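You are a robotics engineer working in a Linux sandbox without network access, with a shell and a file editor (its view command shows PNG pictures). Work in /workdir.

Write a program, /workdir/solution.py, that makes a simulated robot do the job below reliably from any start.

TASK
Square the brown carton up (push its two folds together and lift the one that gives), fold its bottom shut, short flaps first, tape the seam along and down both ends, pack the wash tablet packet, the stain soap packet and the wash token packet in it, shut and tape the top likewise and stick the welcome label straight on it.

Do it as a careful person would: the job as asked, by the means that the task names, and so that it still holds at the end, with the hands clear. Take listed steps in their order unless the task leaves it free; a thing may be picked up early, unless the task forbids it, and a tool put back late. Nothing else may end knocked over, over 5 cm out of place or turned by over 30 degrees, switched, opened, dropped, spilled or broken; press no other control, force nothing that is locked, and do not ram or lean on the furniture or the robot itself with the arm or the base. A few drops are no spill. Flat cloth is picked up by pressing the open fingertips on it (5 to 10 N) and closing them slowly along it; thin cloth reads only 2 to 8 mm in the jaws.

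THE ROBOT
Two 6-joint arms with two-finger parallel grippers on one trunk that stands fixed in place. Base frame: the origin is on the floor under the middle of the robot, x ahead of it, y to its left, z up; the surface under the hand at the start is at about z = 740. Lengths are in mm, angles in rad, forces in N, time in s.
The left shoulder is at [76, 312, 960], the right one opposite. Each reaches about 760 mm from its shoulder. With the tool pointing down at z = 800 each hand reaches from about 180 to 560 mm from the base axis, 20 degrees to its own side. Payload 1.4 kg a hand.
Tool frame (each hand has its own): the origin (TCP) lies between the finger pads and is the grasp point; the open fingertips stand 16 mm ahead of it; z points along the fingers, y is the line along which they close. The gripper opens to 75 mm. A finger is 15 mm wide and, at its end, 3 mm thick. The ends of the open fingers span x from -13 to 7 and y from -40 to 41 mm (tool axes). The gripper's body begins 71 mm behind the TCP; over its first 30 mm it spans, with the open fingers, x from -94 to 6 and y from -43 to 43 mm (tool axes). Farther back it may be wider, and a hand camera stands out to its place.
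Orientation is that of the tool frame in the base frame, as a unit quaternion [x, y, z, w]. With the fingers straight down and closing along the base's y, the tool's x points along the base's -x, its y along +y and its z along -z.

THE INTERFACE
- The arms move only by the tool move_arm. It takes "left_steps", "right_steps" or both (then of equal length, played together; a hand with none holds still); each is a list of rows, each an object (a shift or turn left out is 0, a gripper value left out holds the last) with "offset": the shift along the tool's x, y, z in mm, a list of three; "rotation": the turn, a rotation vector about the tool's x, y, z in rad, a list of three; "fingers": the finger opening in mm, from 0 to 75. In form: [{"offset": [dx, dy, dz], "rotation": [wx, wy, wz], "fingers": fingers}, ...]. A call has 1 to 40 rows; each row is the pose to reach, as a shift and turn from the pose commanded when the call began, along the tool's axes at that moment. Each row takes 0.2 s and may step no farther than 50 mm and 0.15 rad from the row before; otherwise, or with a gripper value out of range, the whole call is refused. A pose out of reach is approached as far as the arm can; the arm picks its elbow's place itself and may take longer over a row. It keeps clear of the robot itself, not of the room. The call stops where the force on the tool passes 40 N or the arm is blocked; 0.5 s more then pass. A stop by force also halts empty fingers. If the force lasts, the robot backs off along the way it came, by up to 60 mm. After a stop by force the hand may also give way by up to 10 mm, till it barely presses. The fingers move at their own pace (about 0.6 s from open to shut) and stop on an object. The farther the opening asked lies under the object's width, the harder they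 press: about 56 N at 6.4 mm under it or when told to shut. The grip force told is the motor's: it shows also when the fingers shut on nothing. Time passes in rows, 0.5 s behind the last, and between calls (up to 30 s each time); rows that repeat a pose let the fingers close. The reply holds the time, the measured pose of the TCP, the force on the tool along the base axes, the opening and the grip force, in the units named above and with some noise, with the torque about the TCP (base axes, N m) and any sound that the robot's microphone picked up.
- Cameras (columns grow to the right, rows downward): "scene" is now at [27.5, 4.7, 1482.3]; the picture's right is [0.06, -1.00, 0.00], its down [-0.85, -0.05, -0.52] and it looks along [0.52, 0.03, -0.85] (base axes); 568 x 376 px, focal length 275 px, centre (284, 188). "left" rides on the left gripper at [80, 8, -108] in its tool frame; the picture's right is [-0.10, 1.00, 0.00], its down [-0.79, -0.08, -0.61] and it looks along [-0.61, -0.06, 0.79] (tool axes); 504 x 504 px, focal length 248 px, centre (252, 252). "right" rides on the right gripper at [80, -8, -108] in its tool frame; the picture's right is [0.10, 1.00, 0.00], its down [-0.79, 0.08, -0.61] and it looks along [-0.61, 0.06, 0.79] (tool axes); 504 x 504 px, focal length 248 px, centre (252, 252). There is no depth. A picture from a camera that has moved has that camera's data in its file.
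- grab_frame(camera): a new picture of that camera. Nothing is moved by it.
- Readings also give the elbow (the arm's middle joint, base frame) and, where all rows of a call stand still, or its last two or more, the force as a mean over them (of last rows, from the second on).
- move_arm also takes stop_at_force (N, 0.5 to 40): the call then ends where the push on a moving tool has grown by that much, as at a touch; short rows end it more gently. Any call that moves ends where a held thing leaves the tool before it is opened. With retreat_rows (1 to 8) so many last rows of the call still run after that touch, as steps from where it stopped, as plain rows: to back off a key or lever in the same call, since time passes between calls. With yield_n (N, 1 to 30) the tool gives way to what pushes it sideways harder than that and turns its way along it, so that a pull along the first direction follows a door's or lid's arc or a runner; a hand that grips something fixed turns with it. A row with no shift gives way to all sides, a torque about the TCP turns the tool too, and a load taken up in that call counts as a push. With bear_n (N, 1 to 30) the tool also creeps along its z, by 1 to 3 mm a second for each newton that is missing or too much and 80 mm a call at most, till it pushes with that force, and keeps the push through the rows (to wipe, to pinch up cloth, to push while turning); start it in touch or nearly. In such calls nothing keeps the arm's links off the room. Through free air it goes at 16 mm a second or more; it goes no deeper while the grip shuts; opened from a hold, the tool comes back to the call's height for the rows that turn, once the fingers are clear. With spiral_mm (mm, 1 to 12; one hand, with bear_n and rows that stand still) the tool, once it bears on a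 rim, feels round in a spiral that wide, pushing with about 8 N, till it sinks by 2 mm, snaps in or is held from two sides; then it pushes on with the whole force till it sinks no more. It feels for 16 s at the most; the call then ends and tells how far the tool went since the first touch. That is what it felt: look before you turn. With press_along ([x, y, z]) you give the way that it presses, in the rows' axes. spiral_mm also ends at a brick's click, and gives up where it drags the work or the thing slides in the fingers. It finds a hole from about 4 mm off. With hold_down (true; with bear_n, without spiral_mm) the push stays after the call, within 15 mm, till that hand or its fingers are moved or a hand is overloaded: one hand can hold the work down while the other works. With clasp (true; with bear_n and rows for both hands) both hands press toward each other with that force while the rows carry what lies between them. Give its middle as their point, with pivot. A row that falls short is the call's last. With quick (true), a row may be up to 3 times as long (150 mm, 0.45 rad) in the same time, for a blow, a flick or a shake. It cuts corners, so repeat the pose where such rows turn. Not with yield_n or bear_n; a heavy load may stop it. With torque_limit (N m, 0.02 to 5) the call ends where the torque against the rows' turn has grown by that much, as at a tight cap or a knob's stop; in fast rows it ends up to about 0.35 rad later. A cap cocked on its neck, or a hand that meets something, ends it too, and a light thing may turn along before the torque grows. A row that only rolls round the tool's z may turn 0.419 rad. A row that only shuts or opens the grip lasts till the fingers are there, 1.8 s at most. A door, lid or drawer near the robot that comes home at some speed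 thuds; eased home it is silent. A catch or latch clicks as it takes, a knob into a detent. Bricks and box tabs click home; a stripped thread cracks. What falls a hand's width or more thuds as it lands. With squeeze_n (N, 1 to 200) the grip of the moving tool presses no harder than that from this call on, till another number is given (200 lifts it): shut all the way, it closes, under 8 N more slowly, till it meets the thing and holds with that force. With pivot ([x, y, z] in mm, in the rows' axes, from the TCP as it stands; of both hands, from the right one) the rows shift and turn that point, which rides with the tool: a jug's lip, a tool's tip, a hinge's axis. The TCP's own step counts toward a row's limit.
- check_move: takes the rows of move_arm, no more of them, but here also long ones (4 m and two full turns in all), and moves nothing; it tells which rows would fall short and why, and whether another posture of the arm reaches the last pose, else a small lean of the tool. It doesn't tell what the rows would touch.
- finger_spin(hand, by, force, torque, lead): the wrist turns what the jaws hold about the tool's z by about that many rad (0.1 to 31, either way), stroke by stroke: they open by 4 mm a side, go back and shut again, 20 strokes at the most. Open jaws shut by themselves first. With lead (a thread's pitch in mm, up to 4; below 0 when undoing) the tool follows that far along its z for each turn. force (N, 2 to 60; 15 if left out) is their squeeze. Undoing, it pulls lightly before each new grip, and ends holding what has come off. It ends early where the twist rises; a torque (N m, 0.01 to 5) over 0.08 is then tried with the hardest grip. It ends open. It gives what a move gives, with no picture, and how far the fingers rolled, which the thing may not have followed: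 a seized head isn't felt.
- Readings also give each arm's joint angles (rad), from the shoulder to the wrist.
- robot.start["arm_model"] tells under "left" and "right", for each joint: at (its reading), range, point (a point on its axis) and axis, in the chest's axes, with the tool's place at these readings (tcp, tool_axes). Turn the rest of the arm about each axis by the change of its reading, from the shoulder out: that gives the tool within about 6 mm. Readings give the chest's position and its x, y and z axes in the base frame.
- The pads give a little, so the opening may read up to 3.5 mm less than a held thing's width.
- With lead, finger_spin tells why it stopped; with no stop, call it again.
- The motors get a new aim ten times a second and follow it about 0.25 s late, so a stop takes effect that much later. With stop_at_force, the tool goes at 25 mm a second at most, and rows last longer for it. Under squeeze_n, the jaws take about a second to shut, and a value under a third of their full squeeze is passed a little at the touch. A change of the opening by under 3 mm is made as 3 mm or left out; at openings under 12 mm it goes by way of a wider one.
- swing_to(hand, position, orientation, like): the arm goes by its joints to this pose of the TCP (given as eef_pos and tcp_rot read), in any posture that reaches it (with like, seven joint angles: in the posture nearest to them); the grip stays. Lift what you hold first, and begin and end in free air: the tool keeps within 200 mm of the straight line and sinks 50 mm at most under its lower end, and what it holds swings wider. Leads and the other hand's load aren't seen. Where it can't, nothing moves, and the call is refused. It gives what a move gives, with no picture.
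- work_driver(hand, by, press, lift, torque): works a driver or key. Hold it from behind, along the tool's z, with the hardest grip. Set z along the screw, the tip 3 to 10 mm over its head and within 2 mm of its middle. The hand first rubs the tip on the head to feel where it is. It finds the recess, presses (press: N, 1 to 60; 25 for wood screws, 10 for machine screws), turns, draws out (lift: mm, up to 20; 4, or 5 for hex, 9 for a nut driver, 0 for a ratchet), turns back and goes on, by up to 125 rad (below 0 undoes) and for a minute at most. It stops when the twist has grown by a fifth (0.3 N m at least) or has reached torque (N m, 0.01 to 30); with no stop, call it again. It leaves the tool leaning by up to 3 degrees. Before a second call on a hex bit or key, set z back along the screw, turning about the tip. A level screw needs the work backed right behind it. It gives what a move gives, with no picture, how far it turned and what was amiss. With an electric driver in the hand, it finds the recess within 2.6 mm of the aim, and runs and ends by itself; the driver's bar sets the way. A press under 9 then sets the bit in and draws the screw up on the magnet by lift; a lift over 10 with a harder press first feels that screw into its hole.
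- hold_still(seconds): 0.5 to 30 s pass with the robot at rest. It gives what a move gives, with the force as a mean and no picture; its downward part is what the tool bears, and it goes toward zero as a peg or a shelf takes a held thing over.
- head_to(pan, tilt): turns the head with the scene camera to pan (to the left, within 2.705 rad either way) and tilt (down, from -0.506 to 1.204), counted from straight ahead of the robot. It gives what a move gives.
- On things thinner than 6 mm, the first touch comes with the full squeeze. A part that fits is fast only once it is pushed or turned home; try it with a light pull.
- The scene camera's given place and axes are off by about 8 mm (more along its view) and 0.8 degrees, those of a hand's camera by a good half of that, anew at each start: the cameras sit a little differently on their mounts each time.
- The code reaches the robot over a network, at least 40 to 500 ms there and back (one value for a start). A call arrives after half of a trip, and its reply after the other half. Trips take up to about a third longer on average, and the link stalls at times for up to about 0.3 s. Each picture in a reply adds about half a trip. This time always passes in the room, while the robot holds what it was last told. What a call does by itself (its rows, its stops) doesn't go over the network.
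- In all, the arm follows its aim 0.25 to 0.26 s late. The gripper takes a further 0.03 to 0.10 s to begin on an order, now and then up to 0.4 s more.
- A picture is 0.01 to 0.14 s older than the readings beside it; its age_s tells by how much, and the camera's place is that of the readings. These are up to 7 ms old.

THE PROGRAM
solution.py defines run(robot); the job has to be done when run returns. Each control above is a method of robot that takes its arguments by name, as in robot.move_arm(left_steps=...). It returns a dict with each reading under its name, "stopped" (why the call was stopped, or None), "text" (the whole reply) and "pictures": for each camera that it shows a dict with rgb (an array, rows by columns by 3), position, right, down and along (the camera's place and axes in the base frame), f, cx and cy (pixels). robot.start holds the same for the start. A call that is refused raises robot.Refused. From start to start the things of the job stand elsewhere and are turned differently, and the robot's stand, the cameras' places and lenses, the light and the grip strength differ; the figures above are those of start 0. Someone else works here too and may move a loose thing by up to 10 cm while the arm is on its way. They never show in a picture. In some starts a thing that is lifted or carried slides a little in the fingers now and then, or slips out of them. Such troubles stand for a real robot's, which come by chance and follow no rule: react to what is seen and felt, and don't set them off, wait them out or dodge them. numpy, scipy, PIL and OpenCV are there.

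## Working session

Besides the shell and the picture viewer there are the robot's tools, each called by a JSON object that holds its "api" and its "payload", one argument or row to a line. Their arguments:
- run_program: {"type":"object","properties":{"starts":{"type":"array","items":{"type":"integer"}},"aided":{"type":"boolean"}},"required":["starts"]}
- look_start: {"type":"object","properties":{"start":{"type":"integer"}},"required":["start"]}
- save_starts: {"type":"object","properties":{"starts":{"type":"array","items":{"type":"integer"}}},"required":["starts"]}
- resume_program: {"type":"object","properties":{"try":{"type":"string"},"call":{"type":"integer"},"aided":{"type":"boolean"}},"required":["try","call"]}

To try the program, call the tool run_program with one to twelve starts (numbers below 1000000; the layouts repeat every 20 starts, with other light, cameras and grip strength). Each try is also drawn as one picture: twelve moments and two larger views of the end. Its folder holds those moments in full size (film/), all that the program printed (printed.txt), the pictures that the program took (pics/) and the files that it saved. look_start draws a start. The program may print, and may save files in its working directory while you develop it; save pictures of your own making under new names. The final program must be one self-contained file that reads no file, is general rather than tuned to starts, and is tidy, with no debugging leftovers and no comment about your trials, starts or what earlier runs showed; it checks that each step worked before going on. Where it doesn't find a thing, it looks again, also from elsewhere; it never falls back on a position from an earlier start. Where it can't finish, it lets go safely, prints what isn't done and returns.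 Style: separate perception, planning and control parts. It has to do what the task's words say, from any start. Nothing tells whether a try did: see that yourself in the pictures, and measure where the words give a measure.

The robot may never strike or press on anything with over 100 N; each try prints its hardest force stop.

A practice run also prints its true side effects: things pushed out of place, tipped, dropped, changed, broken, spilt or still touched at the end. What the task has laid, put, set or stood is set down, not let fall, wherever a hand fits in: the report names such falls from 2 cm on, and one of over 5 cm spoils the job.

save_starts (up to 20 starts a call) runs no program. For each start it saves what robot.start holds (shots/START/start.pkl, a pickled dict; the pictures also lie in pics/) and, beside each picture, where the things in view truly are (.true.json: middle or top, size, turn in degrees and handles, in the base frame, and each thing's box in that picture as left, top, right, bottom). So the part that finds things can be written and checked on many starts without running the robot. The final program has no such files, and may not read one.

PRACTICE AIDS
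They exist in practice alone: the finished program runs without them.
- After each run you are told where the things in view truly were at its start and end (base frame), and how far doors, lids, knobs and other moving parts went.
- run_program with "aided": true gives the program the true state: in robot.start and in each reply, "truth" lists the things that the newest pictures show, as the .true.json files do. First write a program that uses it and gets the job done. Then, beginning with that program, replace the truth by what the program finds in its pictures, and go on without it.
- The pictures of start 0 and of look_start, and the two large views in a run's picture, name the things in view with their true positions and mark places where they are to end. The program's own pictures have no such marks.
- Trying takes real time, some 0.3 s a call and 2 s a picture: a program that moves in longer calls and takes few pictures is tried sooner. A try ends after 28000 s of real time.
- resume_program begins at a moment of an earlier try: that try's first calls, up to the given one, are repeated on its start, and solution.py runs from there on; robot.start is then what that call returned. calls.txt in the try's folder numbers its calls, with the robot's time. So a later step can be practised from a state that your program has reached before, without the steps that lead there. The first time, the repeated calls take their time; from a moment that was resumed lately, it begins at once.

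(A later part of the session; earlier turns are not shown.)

```bash
cd /workdir/src; cat a_*.py b_*.py c_*.py
```

```text
"""Make up a flat carton, pack three packets in it, tape it shut and label it.

The file has four parts: models (geometry, arms, things), perception, planning and control, and the job itself.
Lengths are in mm, forces in N; poses are 4 x 4 matrices in the base frame unless said otherwise.
"""
import copy
import functools
import itertools
import re

import cv2
import numpy as np
from scipy import ndimage, optimize
from scipy.spatial import ConvexHull
from scipy.spatial.transform import Rotation

# ======================================================================================================================
# Models: geometry
# ======================================================================================================================

EX, EY, EZ = np.eye(3)
DEG = np.pi / 180
HERE = np.eye(4)


class Trouble(Exception):
    """A step could not be done."""


def unit(v):
    v = np.asarray(v, float)
    return v / np.linalg.norm(v, axis=-1, keepdims=True)


def wrap(angle, period=2 * np.pi):
    return (angle + period / 2) % period - period / 2


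def shift(x, y=None, z=None):
    """Pose that only shifts; takes one vector (or an array of them) or three numbers."""
    p = np.asarray(x, float) if y is None else np.stack(np.broadcast_arrays(x, y, z), -1)
    T = np.tile(np.eye(4), p.shape[:-1] + (1, 1))
    T[..., :3, 3] = p
    return T


def turn(axis, angle):
    """Pose that only turns, about an axis through the origin; the angle may be an array."""
    v = np.asarray(axis, float) * np.asarray(angle, float)[..., None]
    T = np.tile(np.eye(4), v.shape[:-1] + (1, 1))
    T[..., :3, :3] = Rotation.from_rotvec(v.reshape(-1, 3)).as_matrix().reshape(v.shape + (3,))
    return T


def frame(origin, z, x):
    """Pose with its z along z and its x as near to x as it can be."""
    z = unit(z)
    x = unit(x - z * np.sum(x * z, -1, keepdims=True))
    origin, x, z = np.broadcast_arrays(np.asarray(origin, float), x, z)
    T = shift(origin)
    T[..., :3, :3] = np.stack([x, np.cross(z, x), z], -1)
    return T


def flat_pose(x, y, z, yaw):
    return shift(x, y, z) @ turn(EZ, yaw)


def twist(x):
    """Pose from a shift and a rotation vector."""
    return shift(x[:3]) @ turn(x[3:6], 1.0)


def inv(T):
    return np.linalg.inv(T)


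def place(T):
    return T[..., :3, 3]


def yaw_of(T):
    return np.arctan2(T[..., 1, 0], T[..., 0, 0])


def moved_to(T, p):
    return shift(np.asarray(p, float) - place(T)) @ T


def carry(T, points):
    """Points given in the frame T, in the frame that T is given in."""
    points = np.asarray(points, float)
    if points.ndim == 1:
        return T[..., :3, :3] @ points + place(T)
    return points @ np.swapaxes(T[..., :3, :3], -1, -2) + T[..., None, :3, 3]


def rotvec(T):
    R = T[..., :3, :3]
    return Rotation.from_matrix(R.reshape(-1, 3, 3)).as_rotvec().reshape(R.shape[:-1])


def blend(A, B, u):
    """The poses at the fractions u of the straight way from A to B."""
    u = np.asarray(u, float)
    T = A @ turn(rotvec(inv(A) @ B), u)
    return moved_to(T, place(A) + u[..., None] * (place(B) - place(A)))


def gap_between(A, B):
    """Distance and angle between two poses."""
    return np.linalg.norm(place(A) - place(B), axis=-1), np.linalg.norm(rotvec(inv(A) @ B), axis=-1)


class Block:
    """A box-shaped solid with its middle at a pose."""

    def __init__(self, pose, size, name=""):
        self.pose, self.half, self.name = pose, np.asarray(size, float) / 2, name

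    def carried(self, T):
        return Block(T @ self.pose, 2 * self.half, self.name)

    def grown(self, by):
        return Block(self.pose, 2 * (self.half + by), self.name)

    def distance(self, points):
        d = np.abs((points - place(self.pose)) @ self.pose[:3, :3]) - self.half
        return np.linalg.norm(np.maximum(d, 0), axis=-1) + np.minimum(d.max(-1), 0)

    def corners(self):
        return carry(self.pose, np.array(list(itertools.product((-1, 1), repeat=3))) * self.half)

    def balls(self, spacing=25):
        """Rows of x, y, z, radius that sample the surface."""
        lines = [np.linspace(-h, h, int(2 * h / spacing) + 2) for h in self.half]
        p = np.stack(np.meshgrid(*lines), -1).reshape(-1, 3)
        p = p[(np.abs(p) > self.half - 1e-6).any(1)]
        return np.c_[carry(self.pose, p), np.zeros(len(p))]


def carry_balls(T, balls):
    p = carry(T, balls[:, :3])
    return np.concatenate([p, np.broadcast_to(balls[:, 3:], p.shape[:-1] + (1,))], -1)


# ======================================================================================================================
# Models: the arms
# ======================================================================================================================

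DOWN = turn(EY, np.pi)
TIP = shift(0, 0, 16)                       # the fingertips in the tool frame
WRIST = np.array([-44, 0, -166.3])          # where the last two axes meet, in the tool frame
UPPER_ARM, FOREARM, FOREARM_BEND, WRIST_LINK = 264.0, np.hypot(245, 60), np.arctan2(60, 245), 74.0
JOINT_LOW = np.array([-2.583, -1.536, 0.035, -1.536, 0.035, -2.059])
JOINT_HIGH = np.array([3.019, 2.059, 3.054, 1.536, 3.107, 2.059])
JOINT_STIFFNESS = np.array([80, 80, 80, 10, 10, 10]) * 1000.0      # N mm / rad
OPEN = 75.0
NOTHING = np.zeros((0, 4))


def joint_margin(q):
    """How far (rad) a posture is from the joints' stops, from stretching the elbow and from folding the hand to the arm."""
    return np.min([np.minimum(q - JOINT_LOW, JOINT_HIGH - q).min(-1), (q[..., 2] - FOREARM_BEND - 0.25) / 2,
                   3.7 - q[..., 2] - q[..., 3]], 0)


def within_limits(q, margin=0.02):
    q = np.clip(q, JOINT_LOW + margin, JOINT_HIGH - margin)
    q[..., 2] = np.maximum(q[..., 2], FOREARM_BEND + 0.15 + 3 * margin)
    return q


def finger_balls(opening):
    """Points on the two wedge-shaped fingers, in the tool frame."""
    level, back, thick = [-45, -42, -32, -27, -20, -5, 16], [-98, -98, -68, -58, -45, -28, -7], [36, 34, 28, 25, 20, 10, 3]
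    rows = []
    for z in (16, 8, 0, -8, -17, -26, -34, -42):
        x0, t = np.interp(z, level, back), np.interp(z, level, thick)
        for x in np.linspace(x0, 7, int((7 - x0) / 20) + 2):
            rows += [(x, s * (opening / 2 + y), z, 0) for s in (-1, 1) for y in ((0, t) if opening > 8 else (t,))]
    return np.array(rows)


class Arm:
    """One arm: where its links lie for given joint readings, and what is known of its present state."""

    def __init__(self, name):
        self.name, self.side = name, 1 if name == "left" else -1
        self.base, self.zero = shift(60, 300 * self.side, 960), np.zeros(6)     # zero: true joint angles less readings
        self.camera = np.eye(4)                                                 # the hand's camera in the tool frame
        self.q, self.width, self.load = np.zeros(6), OPEN, NOTHING              # load: what it holds, as balls
        self.other = None

    def links(self, q):
        """Frames at the six joints and at the TCP."""
        s, q = self.side, np.moveaxis(q + self.zero, -1, 0)
        steps = [self.base @ turn(EZ, -s * q[0]), shift(20, 0, 0) @ turn(EY, q[1]),
                 shift(0, 0, UPPER_ARM) @ turn(EY, q[2] - np.pi / 2), shift(245, 0, 60) @ turn(EY, q[3] - np.pi / 2),
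                 shift(0, 0, -WRIST_LINK) @ turn(EX, s * (q[4] - np.pi / 2)), turn(EZ, s * q[5]), DOWN @ shift(-WRIST)]
        return list(itertools.accumulate(steps, np.matmul))

    def pose(self, q=None):
        return self.links(self.q if q is None else q)[-1]

    def tip(self):
        return place(self.pose() @ TIP)

    def joints(self, T):
        """Joint readings for tool poses; the elbow is stretched where the arm is too short."""
        T = inv(self.base) @ T
        w = carry(T, WRIST)
        azimuth = np.arctan2(w[..., 1], w[..., 0])
        R = turn(EZ, -azimuth) @ T @ DOWN
        sway = np.arcsin(np.clip(-R[..., 1, 2], -1, 1))
        pitch, roll = np.arctan2(R[..., 0, 2], R[..., 2, 2]), np.arctan2(R[..., 1, 0], R[..., 1, 1])
        out = np.hypot(w[..., 0], w[..., 1]) - 20 + WRIST_LINK * np.sin(pitch)
        up = w[..., 2] + WRIST_LINK * np.cos(pitch)
        bend = np.arccos(np.clip((out ** 2 + up ** 2 - UPPER_ARM ** 2 - FOREARM ** 2) / (2 * UPPER_ARM * FOREARM), -1, 1))
        shoulder = np.arctan2(out, up) - np.arctan2(FOREARM * np.sin(bend), UPPER_ARM + FOREARM * np.cos(bend))
        elbow, s = bend + FOREARM_BEND, self.side
        return np.stack([-s * azimuth, shoulder, elbow, wrap(pitch + np.pi - shoulder - elbow),
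                         s * sway + np.pi / 2, s * roll], -1) - self.zero

    def margin(self, T):
        return joint_margin(self.joints(T))

    def strain(self, q, force, at):
        """By how much the soft joints give while the tool point `at` exerts the force."""
        links, s = self.links(q), self.side
        axes = np.stack([L[..., :3, :3] @ a for L, a in zip(links, [-s * EZ, EY, EY, EY, s * EX, s * EZ])], -2)
        levers = carry(links[6], at)[..., None, :] - np.stack([place(L) for L in links[:6]], -2)
        return np.sum(axes * np.cross(levers, np.asarray(force, float)[..., None, :]), -1) / JOINT_STIFFNESS

    def pressing(self, T, force, at=place(TIP)):
        """The command under which the arm rests at T while its tool point `at` exerts the force."""
        q = self.joints(T)
        return self.pose(q + self.strain(q, force, at))

    def hand_balls(self, opening=None, load=None):
        """Fingers, rack, motor, camera and load as rows of x, y, z, radius in the tool frame."""
        opening = self.width if opening is None else opening
        half = 31 + 0.375 * opening
        rack = [(x, y, -58, 16) for x in np.linspace(-82, -9, 4) for y in np.linspace(-half, half, 5)]
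        body = [(x, y, -86, 16) for x in (-78, -44, -10) for y in (-26, 0, 26)]
        motor = [(-44, 0, z, 31) for z in np.linspace(-100, -170, 4)]
        camera = [(x, 8 * self.side, z, r) for x, z, r in ((84, -120, 22), (56, -112, 14), (32, -104, 14), (10, -100, 14))]
        return np.r_[finger_balls(opening), rack + body + motor + camera, self.load if load is None else load]

    def balls(self, q=None, hand=None):
        """Hand, wrist and forearm in a posture, as balls in the base frame."""
        links = self.links(self.q if q is None else q)
        forearm = np.array([(x, 0, 60 * min(1, x / 70), 36) for x in (0, 60, 120, 180, 245)])
        wrist = np.array([(0, 0, 0, 42), (35, 0, -40, 34), (50, 0, -74, 33), (78, 0, -74, 33)], float)
        return np.concatenate([carry_balls(links[6], self.hand_balls() if hand is None else hand),
                               carry_balls(links[3], wrist), carry_balls(links[2], forearm)], -2)

    def hiding(self):
        """Balls that cover all of the arm that may be in a camera's way."""
        links, balls = self.links(self.q), self.balls()
        upper = np.array([(0, 0, z, 44) for z in np.linspace(-20, UPPER_ARM, 8)])
        fore = np.array([(x, 0, 60 * min(1, x / 70), 40) for x in (30, 90, 150, 210)])
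        balls[:, 3] = np.maximum(balls[:, 3] + 4, 11)
        return np.r_[balls, carry_balls(links[1], upper), carry_balls(links[2], fore)]


# ======================================================================================================================
# Models: the things of the job
# ======================================================================================================================

TABLE = 740.0
LONG, SHORT, BOARD, FLAP = 220.0, 150.0, 3.0, 75.0          # the carton's walls and flaps
LONG_HINGE, SHORT_HINGE = 50.7, 46.7                        # the flaps' creases, from the middle of the walls
ON_FLAPS, ON_BOTTOM = LONG_HINGE + FLAP + 0.7, LONG_HINGE + 2.0     # height of the middle of a standing carton


def carton_blocks(pose, corner=np.pi / 2, upper=0, lower=0):
    """Walls and flaps of the carton, whose frame has x along the seam and z along the tube.

    `corner` is the angle between its walls; `upper` and `lower` tell how far the flaps are folded in, going round
    from the long one at +y to the short one at +x.
    """
    c, s = SHORT / 2 * np.cos(corner), SHORT / 2 * np.sin(corner)
    folds = np.array([[-LONG / 2 - c, s, 0], [LONG / 2 - c, s, 0], [LONG / 2 + c, -s, 0], [-LONG / 2 + c, -s, 0]])
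    blocks = []
    for i in range(4):
        a, b = folds[i], folds[(i + 1) % 4]
        length, hinge = np.linalg.norm(b - a), (LONG_HINGE, SHORT_HINGE)[i % 2]
        wall = pose @ frame((a + b) / 2, EZ, b - a) @ shift(0, BOARD / 2, 0)
        blocks.append(Block(wall, (length, BOARD, 2 * hinge), "wall"))
        for up, angles, end in ((1, upper, "upper"), (-1, lower, "lower")):
            flap = wall @ shift(0, 0, up * hinge) @ turn(EX, up * np.resize(angles, 4)[i]) @ shift(0, 0, up * (FLAP / 2 + 0.7))
            blocks.append(Block(flap, (length - 6, BOARD, FLAP), end + " flap"))
    return blocks


ROBOT_BLOCKS = [Block(shift(0, 0, 725), (310, 870, 250), "trunk"), Block(shift(-55, 0, 1150), (100, 90, 700), "neck"),
                Block(shift(55, 300, 925), (100, 100, 160), "shoulder"), Block(shift(55, -300, 925), (100, 100, 160), "shoulder")]
TABLE_BLOCK = Block(shift(700, 0, TABLE - 50), (1100, 2000, 100), "table")


class Thing:
    """A thing that rests on the table: its visible blocks, their colours and the height of its frame."""
    doubt = ()          # how uncertain the numbers of its shape are, if it has any

    def __init__(self, name, level, colours, parts, bulk=None, period=np.pi):
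        self.name, self.level, self.colours, self.period = name, level, colours, period
        self.parts, self.bulk = parts, bulk or parts        # parts are fitted to pictures; bulk is kept clear of
        self.size = 2 * parts[0].half

    def outline(self, pose, change=()):
        return [b.carried(pose) for b in self.parts]

    def blocks(self, pose):
        return [b.carried(pose) for b in self.bulk]

    def balls(self):
        return np.concatenate([b.balls(35) for b in self.bulk])

    def reshape(self, change):
        """Take over a change of shape that a fit has found."""


class Carton(Thing):
    """The carton. Its frame lies on the table under its middle, with x along the long walls."""
    name, level, colours, period = "carton", TABLE, ["card", "tape"], np.pi

    def __init__(self, stance="lying", corner=2, upper=0):
        self.stance = stance                                        # "lying", "on flaps" or "on bottom"
        self.shape = np.r_[corner, np.resize(upper, 4)] * DEG       # angle between the walls, folds of the upper flaps
        self.doubt = np.full(5, 1e-3)

    def expect(self, corner=None, long=None, short=None):
        """Note what angles a step should have left, each as (degrees, give or take)."""
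        for where, told in (([0], corner), ([1, 3], long), ([2, 4], short)):
            if told:
                self.shape[where], self.doubt[where] = told[0] * DEG, told[1] * DEG

    def middle(self, corner=None):
        """Its own frame (x along the seam, z along the tube) from the frame on the table."""
        if self.stance == "lying":
            return shift(0, 0, BOARD + SHORT / 2 * np.sin(self.shape[0] if corner is None else corner)) @ turn(EX, -np.pi / 2)
        return shift(0, 0, ON_FLAPS if self.stance == "on flaps" else ON_BOTTOM)

    def outline(self, pose, change=()):
        shape = self.shape + (change if len(change) else 0)
        return carton_blocks(pose @ self.middle(shape[0]), shape[0], shape[1:], np.pi / 2 * (self.stance == "on bottom"))

    def reshape(self, change):
        self.shape, self.doubt = self.shape + change, np.minimum(self.doubt, 3 * DEG)

    def flat(self):
        return self.shape[0] < 12 * DEG

    blocks = outline
    parts = bulk = property(lambda self: self.outline(np.eye(4)))


def packet(name, colour, size):
    return Thing(name, TABLE + size[2] / 2, [colour], [Block(np.eye(4), size)])


TABLETS, SOAP, TOKENS = PACKETS = [packet("wash tablet packet", "blue", (88, 54, 36)), packet("stain soap packet", "green", (84, 50, 30)),
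                                   packet("wash token packet", "yellow", (62, 34, 30))]
LEAFLET = Thing("leaflet", TABLE, ["white"], [Block(turn(EY, 29.5 * DEG) @ shift(2, 0, 152), (4, 420, 304))], period=2 * np.pi)
LEAFLET.bulk = [Block(turn(EY, 29.5 * DEG) @ shift(30, 0, 152), (60, 420, 304))]

# The label's frame has y along its length, toward the back of the feeder over whose front it hangs.
LABEL = Thing("label", TABLE + 75, ["white"], [Block(np.eye(4), (76, 114, 0.6))])
FEEDER_BLOCK = Block(shift(0, 26, -38), (120, 118, 75))
LABEL.bulk = LABEL.parts + [FEEDER_BLOCK]

# The tape gun's frame lies at the middle of its outline: x toward the head, y toward the side of the roll.
ROLLER, ROLLER_RADIUS, GUN_WEIGHT = np.array([135, -48, 0.0]), 14.0, 4.7
GUN_HANDLE = Block(shift(-92, -16, 0), (120, 22, 30))
GUN = Thing("tape gun", TABLE + 29, ["tape", "red"],
            [GUN_HANDLE, Block(shift(35, 10, 0), (68, 68, 44))]
            + [Block(shift(35, 10, 0) @ turn(EZ, k * np.pi / 6) @ shift(42, 0, 0), (20, 27, 48)) for k in range(12)],
            [GUN_HANDLE, Block(shift(35, 10, 0), (100, 100, 56)), Block(shift(110, -32, 0), (78, 60, 58))], 2 * np.pi)
GUN_BALLS = np.array([(x, -18, 0, 17) for x in (-140, -110, -80)]
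                     + [(35 + 28 * np.cos(a), 10 + 28 * np.sin(a), 0, 30) for a in np.arange(8) * np.pi / 4]
                     + [(x, y, z, 14) for x, y in ((135, -48), (112, -24), (85, -40), (85, -5)) for z in (-15, 15)])
```

```bash
cd /workdir/src; cat h_*.py i_*.py
```

```text
# ======================================================================================================================
# Planning
# ======================================================================================================================


HOPELESS = -1.8        # moves are marked from 1 (easy) down; at this mark one is not tried


class Scene:
    """Where the table and the things are, as last seen."""

    def __init__(self):
        self.table, self.poses = None, {}
        self.unseen = [Block(shift(600, 0, 780), (800, 1400, 80)), Block(shift(800, 100, 870), (460, 700, 280))] + self.sides(-480, 460)

    @staticmethod
    def sides(right, left):
        """Nothing is known of the room beside the table, so the arms keep out of it."""
        return [Block(shift(0, y, 1000), (700, 200, 2000), "room") for y in (right - 190, left + 190)]

    def blocks(self, without=()):
        """All that the arms must keep off, but for some things or the table."""
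        things = [b for thing, pose in self.poses.items() if thing not in without for b in thing.blocks(pose)]
        return things + self.unseen + [b.grown(8) for b in ROBOT_BLOCKS] + ([] if "table" in without else [TABLE_BLOCK])

    def outlines(self, without=()):
        return [b for thing, pose in self.poses.items() if thing not in without for b in thing.outline(pose)]


def clearance(balls, blocks, other=None):
    """Least distance from each set of balls to the blocks and to the other balls."""
    least = np.full(balls.shape[:-2], 200.0)
    low, high = balls[..., :3].reshape(-1, 3).min(0) - 100, balls[..., :3].reshape(-1, 3).max(0) + 100
    for block in blocks:
        corners = block.corners()
        if (corners.max(0) > low).all() and (corners.min(0) < high).all():
            least = np.minimum(least, (block.distance(balls[..., :3]) - balls[..., 3]).min(-1))
    if other is not None:
        least = np.minimum(least, ball_gap(balls, other))
    return least


def ball_gap(a, b):
    p, q = a[..., :3], b[..., :3]
    d2 = (p ** 2).sum(-1)[..., :, None] + (q ** 2).sum(-1)[..., None, :] - 2 * p @ np.swapaxes(q, -1, -2)
    return (np.sqrt(np.maximum(d2, 0)) - a[..., :, None, 3] - b[..., None, :, 3]).min((-1, -2))


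def orientations(axis, cone, step=10 * DEG, rolls=24):
    """Tool orientations whose z lies within a cone round an axis, and the angle of each from that axis."""
    base = frame(np.zeros(3), axis, EX if abs(unit(axis)[0]) < 0.9 else EY)
    found, tilts = [], []
    for tilt in np.arange(0, cone + 1e-6, step):
        for way in np.linspace(0, 2 * np.pi, max(1, int(2 * np.pi * np.sin(tilt) / step)), endpoint=False):
            found.append(base @ turn((np.cos(way), np.sin(way), 0), tilt) @ turn(EZ, np.arange(rolls) * 2 * np.pi / rolls))
            tilts += [tilt] * rolls
    return np.concatenate(found), np.array(tilts)


class Move:
    """The paths (ways x poses, in the frame of the work) by which a hand can do its part in a step, each with a cost."""

    def __init__(self, arm, paths, cost=0.0, opening=0.0, load=NOTHING, room=15.0):
        self.arm, self.paths, self.room = arm, np.reshape(paths, (-1,) + np.shape(paths)[-3:]), room
        self.cost = np.broadcast_to(cost, np.shape(paths)[:-3]).ravel()
        self.hand = arm.hand_balls(opening, load)

    def within(self, T):
        """The same move, for a frame in which its own frame is T."""
        move = copy.copy(self)
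        move.paths = T @ self.paths
        return move

    def balls(self, path):
        return self.arm.balls(self.arm.joints(path), self.hand).reshape(-1, 4)

    def clear_of(self, blocks, least=3.0):
        """Drop the ways on which the hand, but for its fingertips, meets blocks that go with the work."""
        body = self.hand[(self.hand[:, 2] < -10) & (self.hand[:, 2] > -200)]
        keep = clearance(carry_balls(self.paths, body), blocks).min(1) > least
        self.paths, self.cost = self.paths[keep], self.cost[keep]
        return self

    def ease(self, work):
        """Postures for a place of the work (or for many), and a mark up to 1 for each way by its reach and cost."""
        q = self.arm.joints(work[..., None, None, :, :] @ self.paths)
        margin = np.where(np.abs(np.diff(q, axis=-2)).max((-1, -2), initial=0) > 1.6, -1, joint_margin(q).min(-1))
        return q, np.minimum(margin / 0.3, 1) - self.cost - 3 * (margin < 0.02)

    def best(self, work, blocks, other=None, beat=-np.inf):
        """Mark and number of the best way, with clearance taken into account; ways that can't beat a mark are skipped."""
        q, bound = self.ease(work)
        order, found = np.argsort(-bound), (-np.inf, 0)
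        for i in range(0, len(order), 8):
            batch = order[i:i + 8]
            if max(found[0], beat) >= bound[batch[0]]:
                break
            gap = clearance(self.arm.balls(q[batch], self.hand), blocks, other).min(1)
            found = max(found, *zip(bound[batch] + crowding(gap, self.room), batch))
        return found

    def path(self, work, blocks, other=None):
        mark, way = self.best(work, blocks, other, HOPELESS)
        if mark <= HOPELESS:
            raise Trouble("the %s hand has no posture for the step" % self.arm.name)
        return work @ self.paths[way]


def crowding(gap, room):
    """What a mark loses by too small a clearance."""
    return -1.5 * np.clip(1 - gap / room, 0, 3) ** 2 - 2 * (gap < 0)


def best_station(stations, cost, moves, blocks):
    """Of many places for the work, the one where the hardest of some moves is easiest. Returns its mark and number."""
    bound = -np.asarray(cost, float) + 1
    for move in moves:
        hopeful = np.flatnonzero(bound > HOPELESS)
        for some in np.array_split(hopeful, 1 + len(hopeful) * move.paths[..., 0, 0].size // 100000) if len(hopeful) else []:
            bound[some] = np.minimum(bound[some], move.ease(stations[some])[1].max(-1) - cost[some])
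    found = (HOPELESS, 0)
    for i in np.argsort(-bound):
        mark = bound[i]
        for move in moves:
            if mark > found[0] + 0.01:
                mark = min(mark, move.best(stations[i], blocks, None, found[0] + cost[i])[0] - cost[i])
        found = max(found, (mark, i)) if mark > found[0] + 0.01 else found
    return found


def route(arm, start, goal, hand, blocks, other, room=22.0):
    """Postures from start to goal between which straight joint moves keep clear."""
    ends = arm.balls(np.array([start, goal]), hand)
    end_gaps = clearance(ends, blocks, other)
    least_bend = min(FOREARM_BEND + 0.55, start[2], goal[2]) - 0.01

    def free(a, b):
        q = np.linspace(a, b, int(np.abs(b - a).max() / 0.035) + 2)
        balls = arm.balls(q, hand)
        away = np.linalg.norm(balls[:, None, :, :3] - ends[..., :3], axis=-1).max(-1)
        need = np.minimum(room, (np.minimum(end_gaps, room) - 3 + 0.12 * away).min(1))
        return (clearance(balls, blocks, other) >= need).all() and (q[:, 2] > least_bend).all()

    def shortened(way):
        kept, i = [way[0]], 0
        while i < len(way) - 1:
            i = next(j for j in range(len(way) - 1, i, -1) if j == i + 1 or free(way[i], way[j]))
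            kept.append(way[i])
        return kept

    def escapes(q):
        T = arm.pose(q)
        tries = [shift(0, 0, up) @ T @ shift(0, 0, -back) for up, back in
                 ((60, 0), (0, 50), (60, 50), (130, 0), (130, 70), (220, 60), (0, 120))]
        return [e for e in arm.joints(np.array(tries)) if joint_margin(e) > 0.02 and free(q, e)]

    if free(start, goal):
        return [start, goal]
    trees = [[[q]] + [[q, e] for e in escapes(q)] for q in (start, goal)]
    for a, b in sorted(itertools.product(*trees), key=lambda ab: np.abs(np.diff(ab[0] + ab[1][::-1], axis=0)).sum()):
        if free(a[-1], b[-1]):
            return shortened(a + b[::-1])
    rng = np.random.default_rng(0)
    for n in range(500):
        grow, meet = trees[n % 2], trees[1 - n % 2]
        aim = np.clip(start + (goal - start) * rng.random() + rng.normal(size=6) * (0.25 + n / 800) - [0, 0.15, 0.1, 0, 0, 0],
                      JOINT_LOW + 0.1, JOINT_HIGH - 0.1)
        near = min(grow, key=lambda way: np.linalg.norm(way[-1] - aim))
        aim = near[-1] + (aim - near[-1]) * min(1, 0.6 / np.linalg.norm(aim - near[-1]))
        if free(near[-1], aim):
            grow.append(near + [aim])
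            far = min(meet, key=lambda way: np.linalg.norm(way[-1] - aim))
            if free(aim, far[-1]):
                way = grow[-1] + far[::-1]
                return shortened(way[::-1] if n % 2 else way)
    raise Trouble("the %s arm finds no free way" % arm.name)


def slide_route(thing, start, goal, blocks, table, room=12.0):
    """Poses along which a thing slides over the table from start to goal, bent round what is in the way."""
    half = np.linspace(0, 1, 7)
    bends = np.array([shift(dx, dy, 0) @ blend(start, goal, u) for u in (0.5, 0, 1)
                      for dx in (0, -40, 40, -90, 90) for dy in (0, -40, 40, -100, 100, -180, 180)])
    routes = np.array([np.r_[blend(start, bend, half), blend(bend, goal, half[1:])] for bend in bends])
    gaps = clearance(carry_balls(routes, thing.balls()), blocks)
    lack = np.maximum(np.minimum(room, gaps[:, [0, -1]].min(1, keepdims=True)) - gaps, 0).max(1)
    lack += np.maximum(min(40, inside(table, place(start))) - inside(table, place(routes)), 0).max(1)
    steps, turns = gap_between(routes[:, :-1], routes[:, 1:])
    return routes[np.argmin(np.hypot(steps, 100 * turns).sum(1) + 40 * lack)]


def rest_pose(arm):
    """Where a hand waits: beside the work and out of the scene camera's way."""
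    return arm.pose(np.array([-0.35, -0.15, 1.55, 1.0, np.pi / 2, -0.1]) - arm.zero)


def watch_pose(arm):
    """Where a hand's camera sees the work from the side."""
    return arm.pose(np.array([-0.5, -0.1, 1.8, 1.15, 0.7, 0.2]) - arm.zero)


def view_axis(arm):
    """The middle of that part of a hand's picture which the fingers leave free, as a frame in the tool frame."""
    return arm.camera @ turn(EX, 22 * DEG)


def survey_postures(arm, scene, count=10):
    """Postures that differ as much as they can while the hand's camera looks at the table's middle."""
    q = np.random.default_rng(1).uniform([-0.3, -0.6, 0.9, -1.0, 0.6, -1.8], [1.3, 1.0, 2.4, 1.35, 2.55, 1.8], (6000, 6))
    eyes = arm.pose(q) @ view_axis(arm)
    sight = np.array([500, 50 * arm.side, TABLE]) - place(eyes)
    far = np.linalg.norm(sight, axis=1)
    q = q[(np.sum(sight * eyes[:, :3, 2], 1) > 0.93 * far) & (far > 230) & (far < 480) & (-sight[:, 2] > 0.45 * far)]
    q = q[clearance(arm.balls(q), scene.blocks(), arm.other.balls()) > 65]
    picked = [q[np.linalg.norm(q - q.mean(0), axis=1).argmin()]]
    while len(picked) < count:
        picked.append(q[np.linalg.norm(q[:, None] - picked, axis=-1).min(1).argmax()])
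    return sorted(picked, key=lambda posture: -posture[5] * arm.side)


# ======================================================================================================================
# Planning: the hands' paths in each step
#
# They are given in a frame of the work whose x points away from the robot and whose z points up.
# ======================================================================================================================

PACKET_SQUEEZE, CLASP_FORCE = 14.0, 5.0
ACROSS = turn(EZ, np.pi / 2)        # that frame, from the frame of a carton whose seam runs from left to right
GROUND = Block(shift(0, 0, -50), (2000, 2000, 100))


def grid(*axes):
    """All combinations of some lists of numbers, as one column (ways x 1) for each list."""
    return [column.reshape(-1, 1) for column in np.meshgrid(*[np.asarray(a, float) for a in axes], indexing="ij")]


def reaching(arm, x, y, z, lean=0.0, pitch=0.0, roll=0.0):
    """Tool poses with the fingertips at x, z and y toward the hand's own side.

    The hand leans out to that side and back toward the robot, and rolls about its fingers; angles are in degrees.
    """
    return (shift(x, arm.side * np.asarray(y), z) @ turn(EY, -np.asarray(pitch) * DEG) @ turn(EX, -arm.side * np.asarray(lean) * DEG)
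            @ DOWN @ turn(EZ, arm.side * np.asarray(roll) * DEG) @ inv(TIP))


def hovering(paths, first=60.0, last=None):
    """Paths that begin, and may end, some way above."""
    ends = [shift(0, 0, last) @ paths[..., -1:, :, :]] if last else []
    return np.concatenate([shift(0, 0, first) @ paths[..., :1, :, :], paths] + ends, -3)


def packet_grips(packet, tilts, leans=(0,), alongs=(0,), depth=22.0):
    """Ways of holding a packet by its long sides, in its own frame, and their costs."""
    tilt, lean, along, flip = (column[:, 0] for column in grid(tilts, leans, alongs, [0, 180]))
    tips = shift(along, 0, packet.size[2] / 2 - depth) @ turn(EY, -tilt * DEG) @ turn(EX, lean * DEG)
    return turn(EZ, flip * DEG) @ tips @ DOWN @ inv(TIP), np.abs(tilt - tilts[0]) / 150 + np.abs(lean) / 40


def packet_opening(packet):
    return min(OPEN, packet.size[1] + 22)


def carrying_move(arm, packet, route):
    """Take a packet and carry it just above the table along a route."""
    grips, cost = packet_grips(packet, [0, -15, 15, -30, 30, -45, 45], [0, -10, 10])
    return Move(arm, hovering(route @ grips[:, None], 60, 60), cost, packet_opening(packet), room=10)


def dragging_move(arm, packet, route):
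    """Press on a packet that is too far to grip and draw it along a route."""
    ahead = unit(place(route[-1]) - place(route[0]))
    hands, tilts = orientations(-EZ, 70 * DEG)
    spots = shift(place(route) + 0.2 * packet.size[1] * ahead + packet.size[2] / 2 * EZ)
    return Move(arm, hovering(spots @ hands[:, None] @ inv(TIP), 40, 40), tilts / 2, room=8)


def flat_sliding_moves(arms, route):
    """Both hands press on the flat carton, far apart, and slide it along a route; one pair of moves for each pair of spots."""
    pairs, middle = [], inv(route[len(route) // 2])
    for spot, back in itertools.product([(150, 0), (140, 85), (140, -85), (0, 100), (70, 100), (-70, 100)], (0, 50)):
        spots = np.array([spot + (0,), np.negative(spot + (0,))]) - back * middle[:3, 0] + [0, 0, 10]
        spots = spots[np.argsort(-spots @ middle[:3, 1])]
        if (np.abs(spots[:, :2]) < [165, 108]).all() and (spots[0] - spots[1]) @ middle[:3, 1] > 150:
            pitch, lean = grid([10, 25, 40], [0, 15, 30])
            pairs.append([Move(arm, hovering(shift(carry(route, spot)) @ reaching(arm, 0, 0, 0, lean, pitch), 50, 50),
                               (pitch + lean)[:, 0] / 200 + (170 - np.linalg.norm(spots[0] - spots[1]) / 2) / 100)
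                          for arm, spot in zip(arms, spots)])
    return pairs


SQUARING_ANGLES = np.array([0, 15, 30, 45, 60, 75, 90, 105, 120, 134])


def squaring_moves(arms):
    """The hands come down beside the flat carton; then the left one bars one fold, the right one takes the other round."""
    a, half = SQUARING_ANGLES * DEG, (LONG + SHORT) / 2
    pitch, x = grid([0, 10, 20], [0, -20])
    lean, cost = np.interp(np.r_[0, a], [45 * DEG, 105 * DEG], [40, 55]), (pitch / 100 - x / 200)[:, 0]
    barring = np.r_[half + 16, half + 2 + 0 * a], 0 * lean
    rising = np.r_[half + 16, half - SHORT + (SHORT + 2) * np.cos(a) + 3 * np.sin(a)], np.r_[0, 2 + (SHORT - 2) * np.sin(a)]
    return [Move(arm, hovering(reaching(arm, x, y, z, lean, pitch)), cost).within(ACROSS) for arm, (y, z) in zip(arms, (barring, rising))]


def clasp_moves(arms, carton, start, goal, spin):
    """Hold the carton between both hands, by the walls that face left and right, and take it from start to goal.

    On the way it spins about the line between the hands, its near side going up. Also returns its balls on the way.
    """
    quarter = turn(EZ, -np.round(yaw_of(start) / (np.pi / 2)) * np.pi / 2)
    half = (LONG if abs(quarter[0, 1]) > 0.5 else SHORT) / 2 + BOARD
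    height = carton.middle()[2, 3] - (12 if carton.stance == "on flaps" and spin else 0)
    u = np.r_[0, np.linspace(0, 1, 3 + int(abs(spin) / 0.4)), 1]
    balls = carry_balls(turn(EY, spin * u) @ shift(0, 0, -height) @ inv(quarter), carton.balls())
    lift = -balls[..., 2].min(1) + np.r_[0, np.full(len(u) - 2, 14 if spin else 5), 0]
    axes = blend(start, goal, u) @ quarter @ shift(0, 0, lift)
    order = np.r_[0, 0, np.arange(len(u)), -1, -1]
    apart, above = np.r_[36, 26, 0 * u, 26, 36], np.r_[45, np.zeros(len(u) + 2), 45]
    moves = []
    for arm in arms:
        tilts = [11, 5, 17] if spin else [50, 35, 65]
        first, tilt, toward = grid(np.arange(-180, 180, 15) if spin else [-30, 0, 30], tilts, [-30, 0, 30, 60, 90] if spin else [0, 15, 30])
        slant = turn(EY, -toward * DEG) @ turn(EX, arm.side * tilt * DEG) @ turn(EY, toward * DEG)
        hands = slant @ turn(EY, first * DEG + spin * u[order]) @ turn(EX, -arm.side * np.pi / 2) @ DOWN @ inv(TIP)
        paths = axes[order] @ shift(0, arm.side * (half + apart), above) @ hands
        moves.append(Move(arm, paths, np.abs(tilt[:, 0] - tilts[0]) / 60, room=10))
    return moves, np.concatenate([carry_balls(T, b) for T, b in zip(axes, balls)])


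def short_flap_moves(arms):
    """One open finger of each hand pushes a short flap in and down; then the jaws can press it against its wall."""
    inset, z = np.array([[-55, 75], [-50, 56], [-22, 54], [0, 46], [13, 26], [18, 0], [18, -28]]).T
    pitch, = grid([0, 6])
    return [Move(arm, reaching(arm, -42 + pitch / 2, LONG / 2 - inset, SHORT_HINGE + z, 0, pitch), pitch[:, 0] / 20, 60).within(ACROSS)
            for arm in arms]


def flap_carrying_move(arm, carton, route):
    """Hold an upright long flap by its edge and take the carton along a route."""
    side, x, tilt, roll = (column[:, 0] for column in grid([-1, 1], [0, -30, 30], np.arange(-50, 51, 10), [0, 180]))
    grips = shift(x, side * (SHORT + BOARD) / 2, LONG_HINGE + FLAP - 10) @ turn(EY, tilt * DEG) @ DOWN @ turn(EZ, roll * DEG)
    paths = hovering(route @ carton.middle() @ grips[:, None], 55, 55)
    return Move(arm, paths, 0.5 * (1 - np.cos(tilt * DEG)) + np.abs(x) / 300, 40)


def long_flap_moves(arm):
    """With the seam pointing away from the robot: one hand bends its long flap deep in, the other backs the far wall."""
    y, z, lean = np.array([[60, 55, 5], [40, 52, 5], [-8, 52, 5], [-27, 48, 8], [-42, 37, 14], [-51, 20, 18], [-53, 0, 20]]).T
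    half = (SHORT + BOARD) / 2
    pitch, more = grid([5, 15, 25], [0, 8])
    push = Move(arm, reaching(arm, 0, half + y, LONG_HINGE + z, lean + more, pitch, 90), (np.abs(pitch - 15) + more)[:, 0] / 100)
    pitch, lean = grid([0, 10, 20, 30], [50, 40])
    back = reaching(arm.other, 0, half + 3 + np.array([28, 0]), LONG_HINGE - 12, lean, pitch)
    return [push, Move(arm.other, back, (np.abs(pitch - 10) + 50 - lean)[:, 0] / 100)]


# The lane of the tape has its origin on the middle of the seam and its x along the stroke, toward the robot.
LANE = shift(0, 0, LONG_HINGE + 2) @ turn(EZ, np.pi)
END = LONG / 2 + BOARD + ROLLER_RADIUS      # the roller's middle when it lies on an end wall
STROKE = np.array([[-END - 30, -30, 95], [-END, -55, 95], [-END, 0, 90], [-110, 14, 80], [-50, 14, 62], [50, 14, 46], [112, 14, 40],
                   [END + 9, -16, 38], [END, -48, 38], [END, -48, 54], [END + 30, 0, 54]])      # along, up, slope of the handle


def gun_grip(slant, backward):
    """The tool in the gun's frame. Only a hand that holds the gun backward can lead it through the stroke."""
    return frame([-50, -16, -6], np.array([np.sin(slant * DEG), 0, -np.cos(slant * DEG)]), EX if backward else -EX)


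def gun_in_lane(along, up, slope, across=0.0):
    """The gun with its roller at a place of the lane and its handle rising ahead at a slope (degrees)."""
    upright = frame(np.zeros(3), EY, -EX)
    return shift(along, across, up) @ turn(EY, -np.asarray(slope) * DEG) @ upright @ shift(-ROLLER)


def taping_moves(arms):
    """The left hand astride the seam and then beside it, and the right hand's stroke."""
    top, (left, right) = LANE[2, 3], arms
    pitch, = grid([20, 30, 40])
    astride = Move(left, reaching(left, -35, 0, top + np.array([75, 0]), 0, pitch), np.abs(pitch[:, 0] - 30) / 100, 60)
    pitch, lean = grid([0, 15, 30], [35, 45])
    beside = Move(left, reaching(left, 10, 62, top + np.array([30, 0]), lean, pitch), (pitch + lean - 35)[:, 0] / 200)
    grip = gun_grip(0, True)
    stroke = Move(right, LANE @ gun_in_lane(*STROKE.T)[None] @ grip, 0.0, 22, carry_balls(inv(grip), GUN_BALLS))
    return [stroke, astride, beside]


def closing_moves(arms):
    return taping_moves(arms) + long_flap_moves(arms[0]) + long_flap_moves(arms[1])
```

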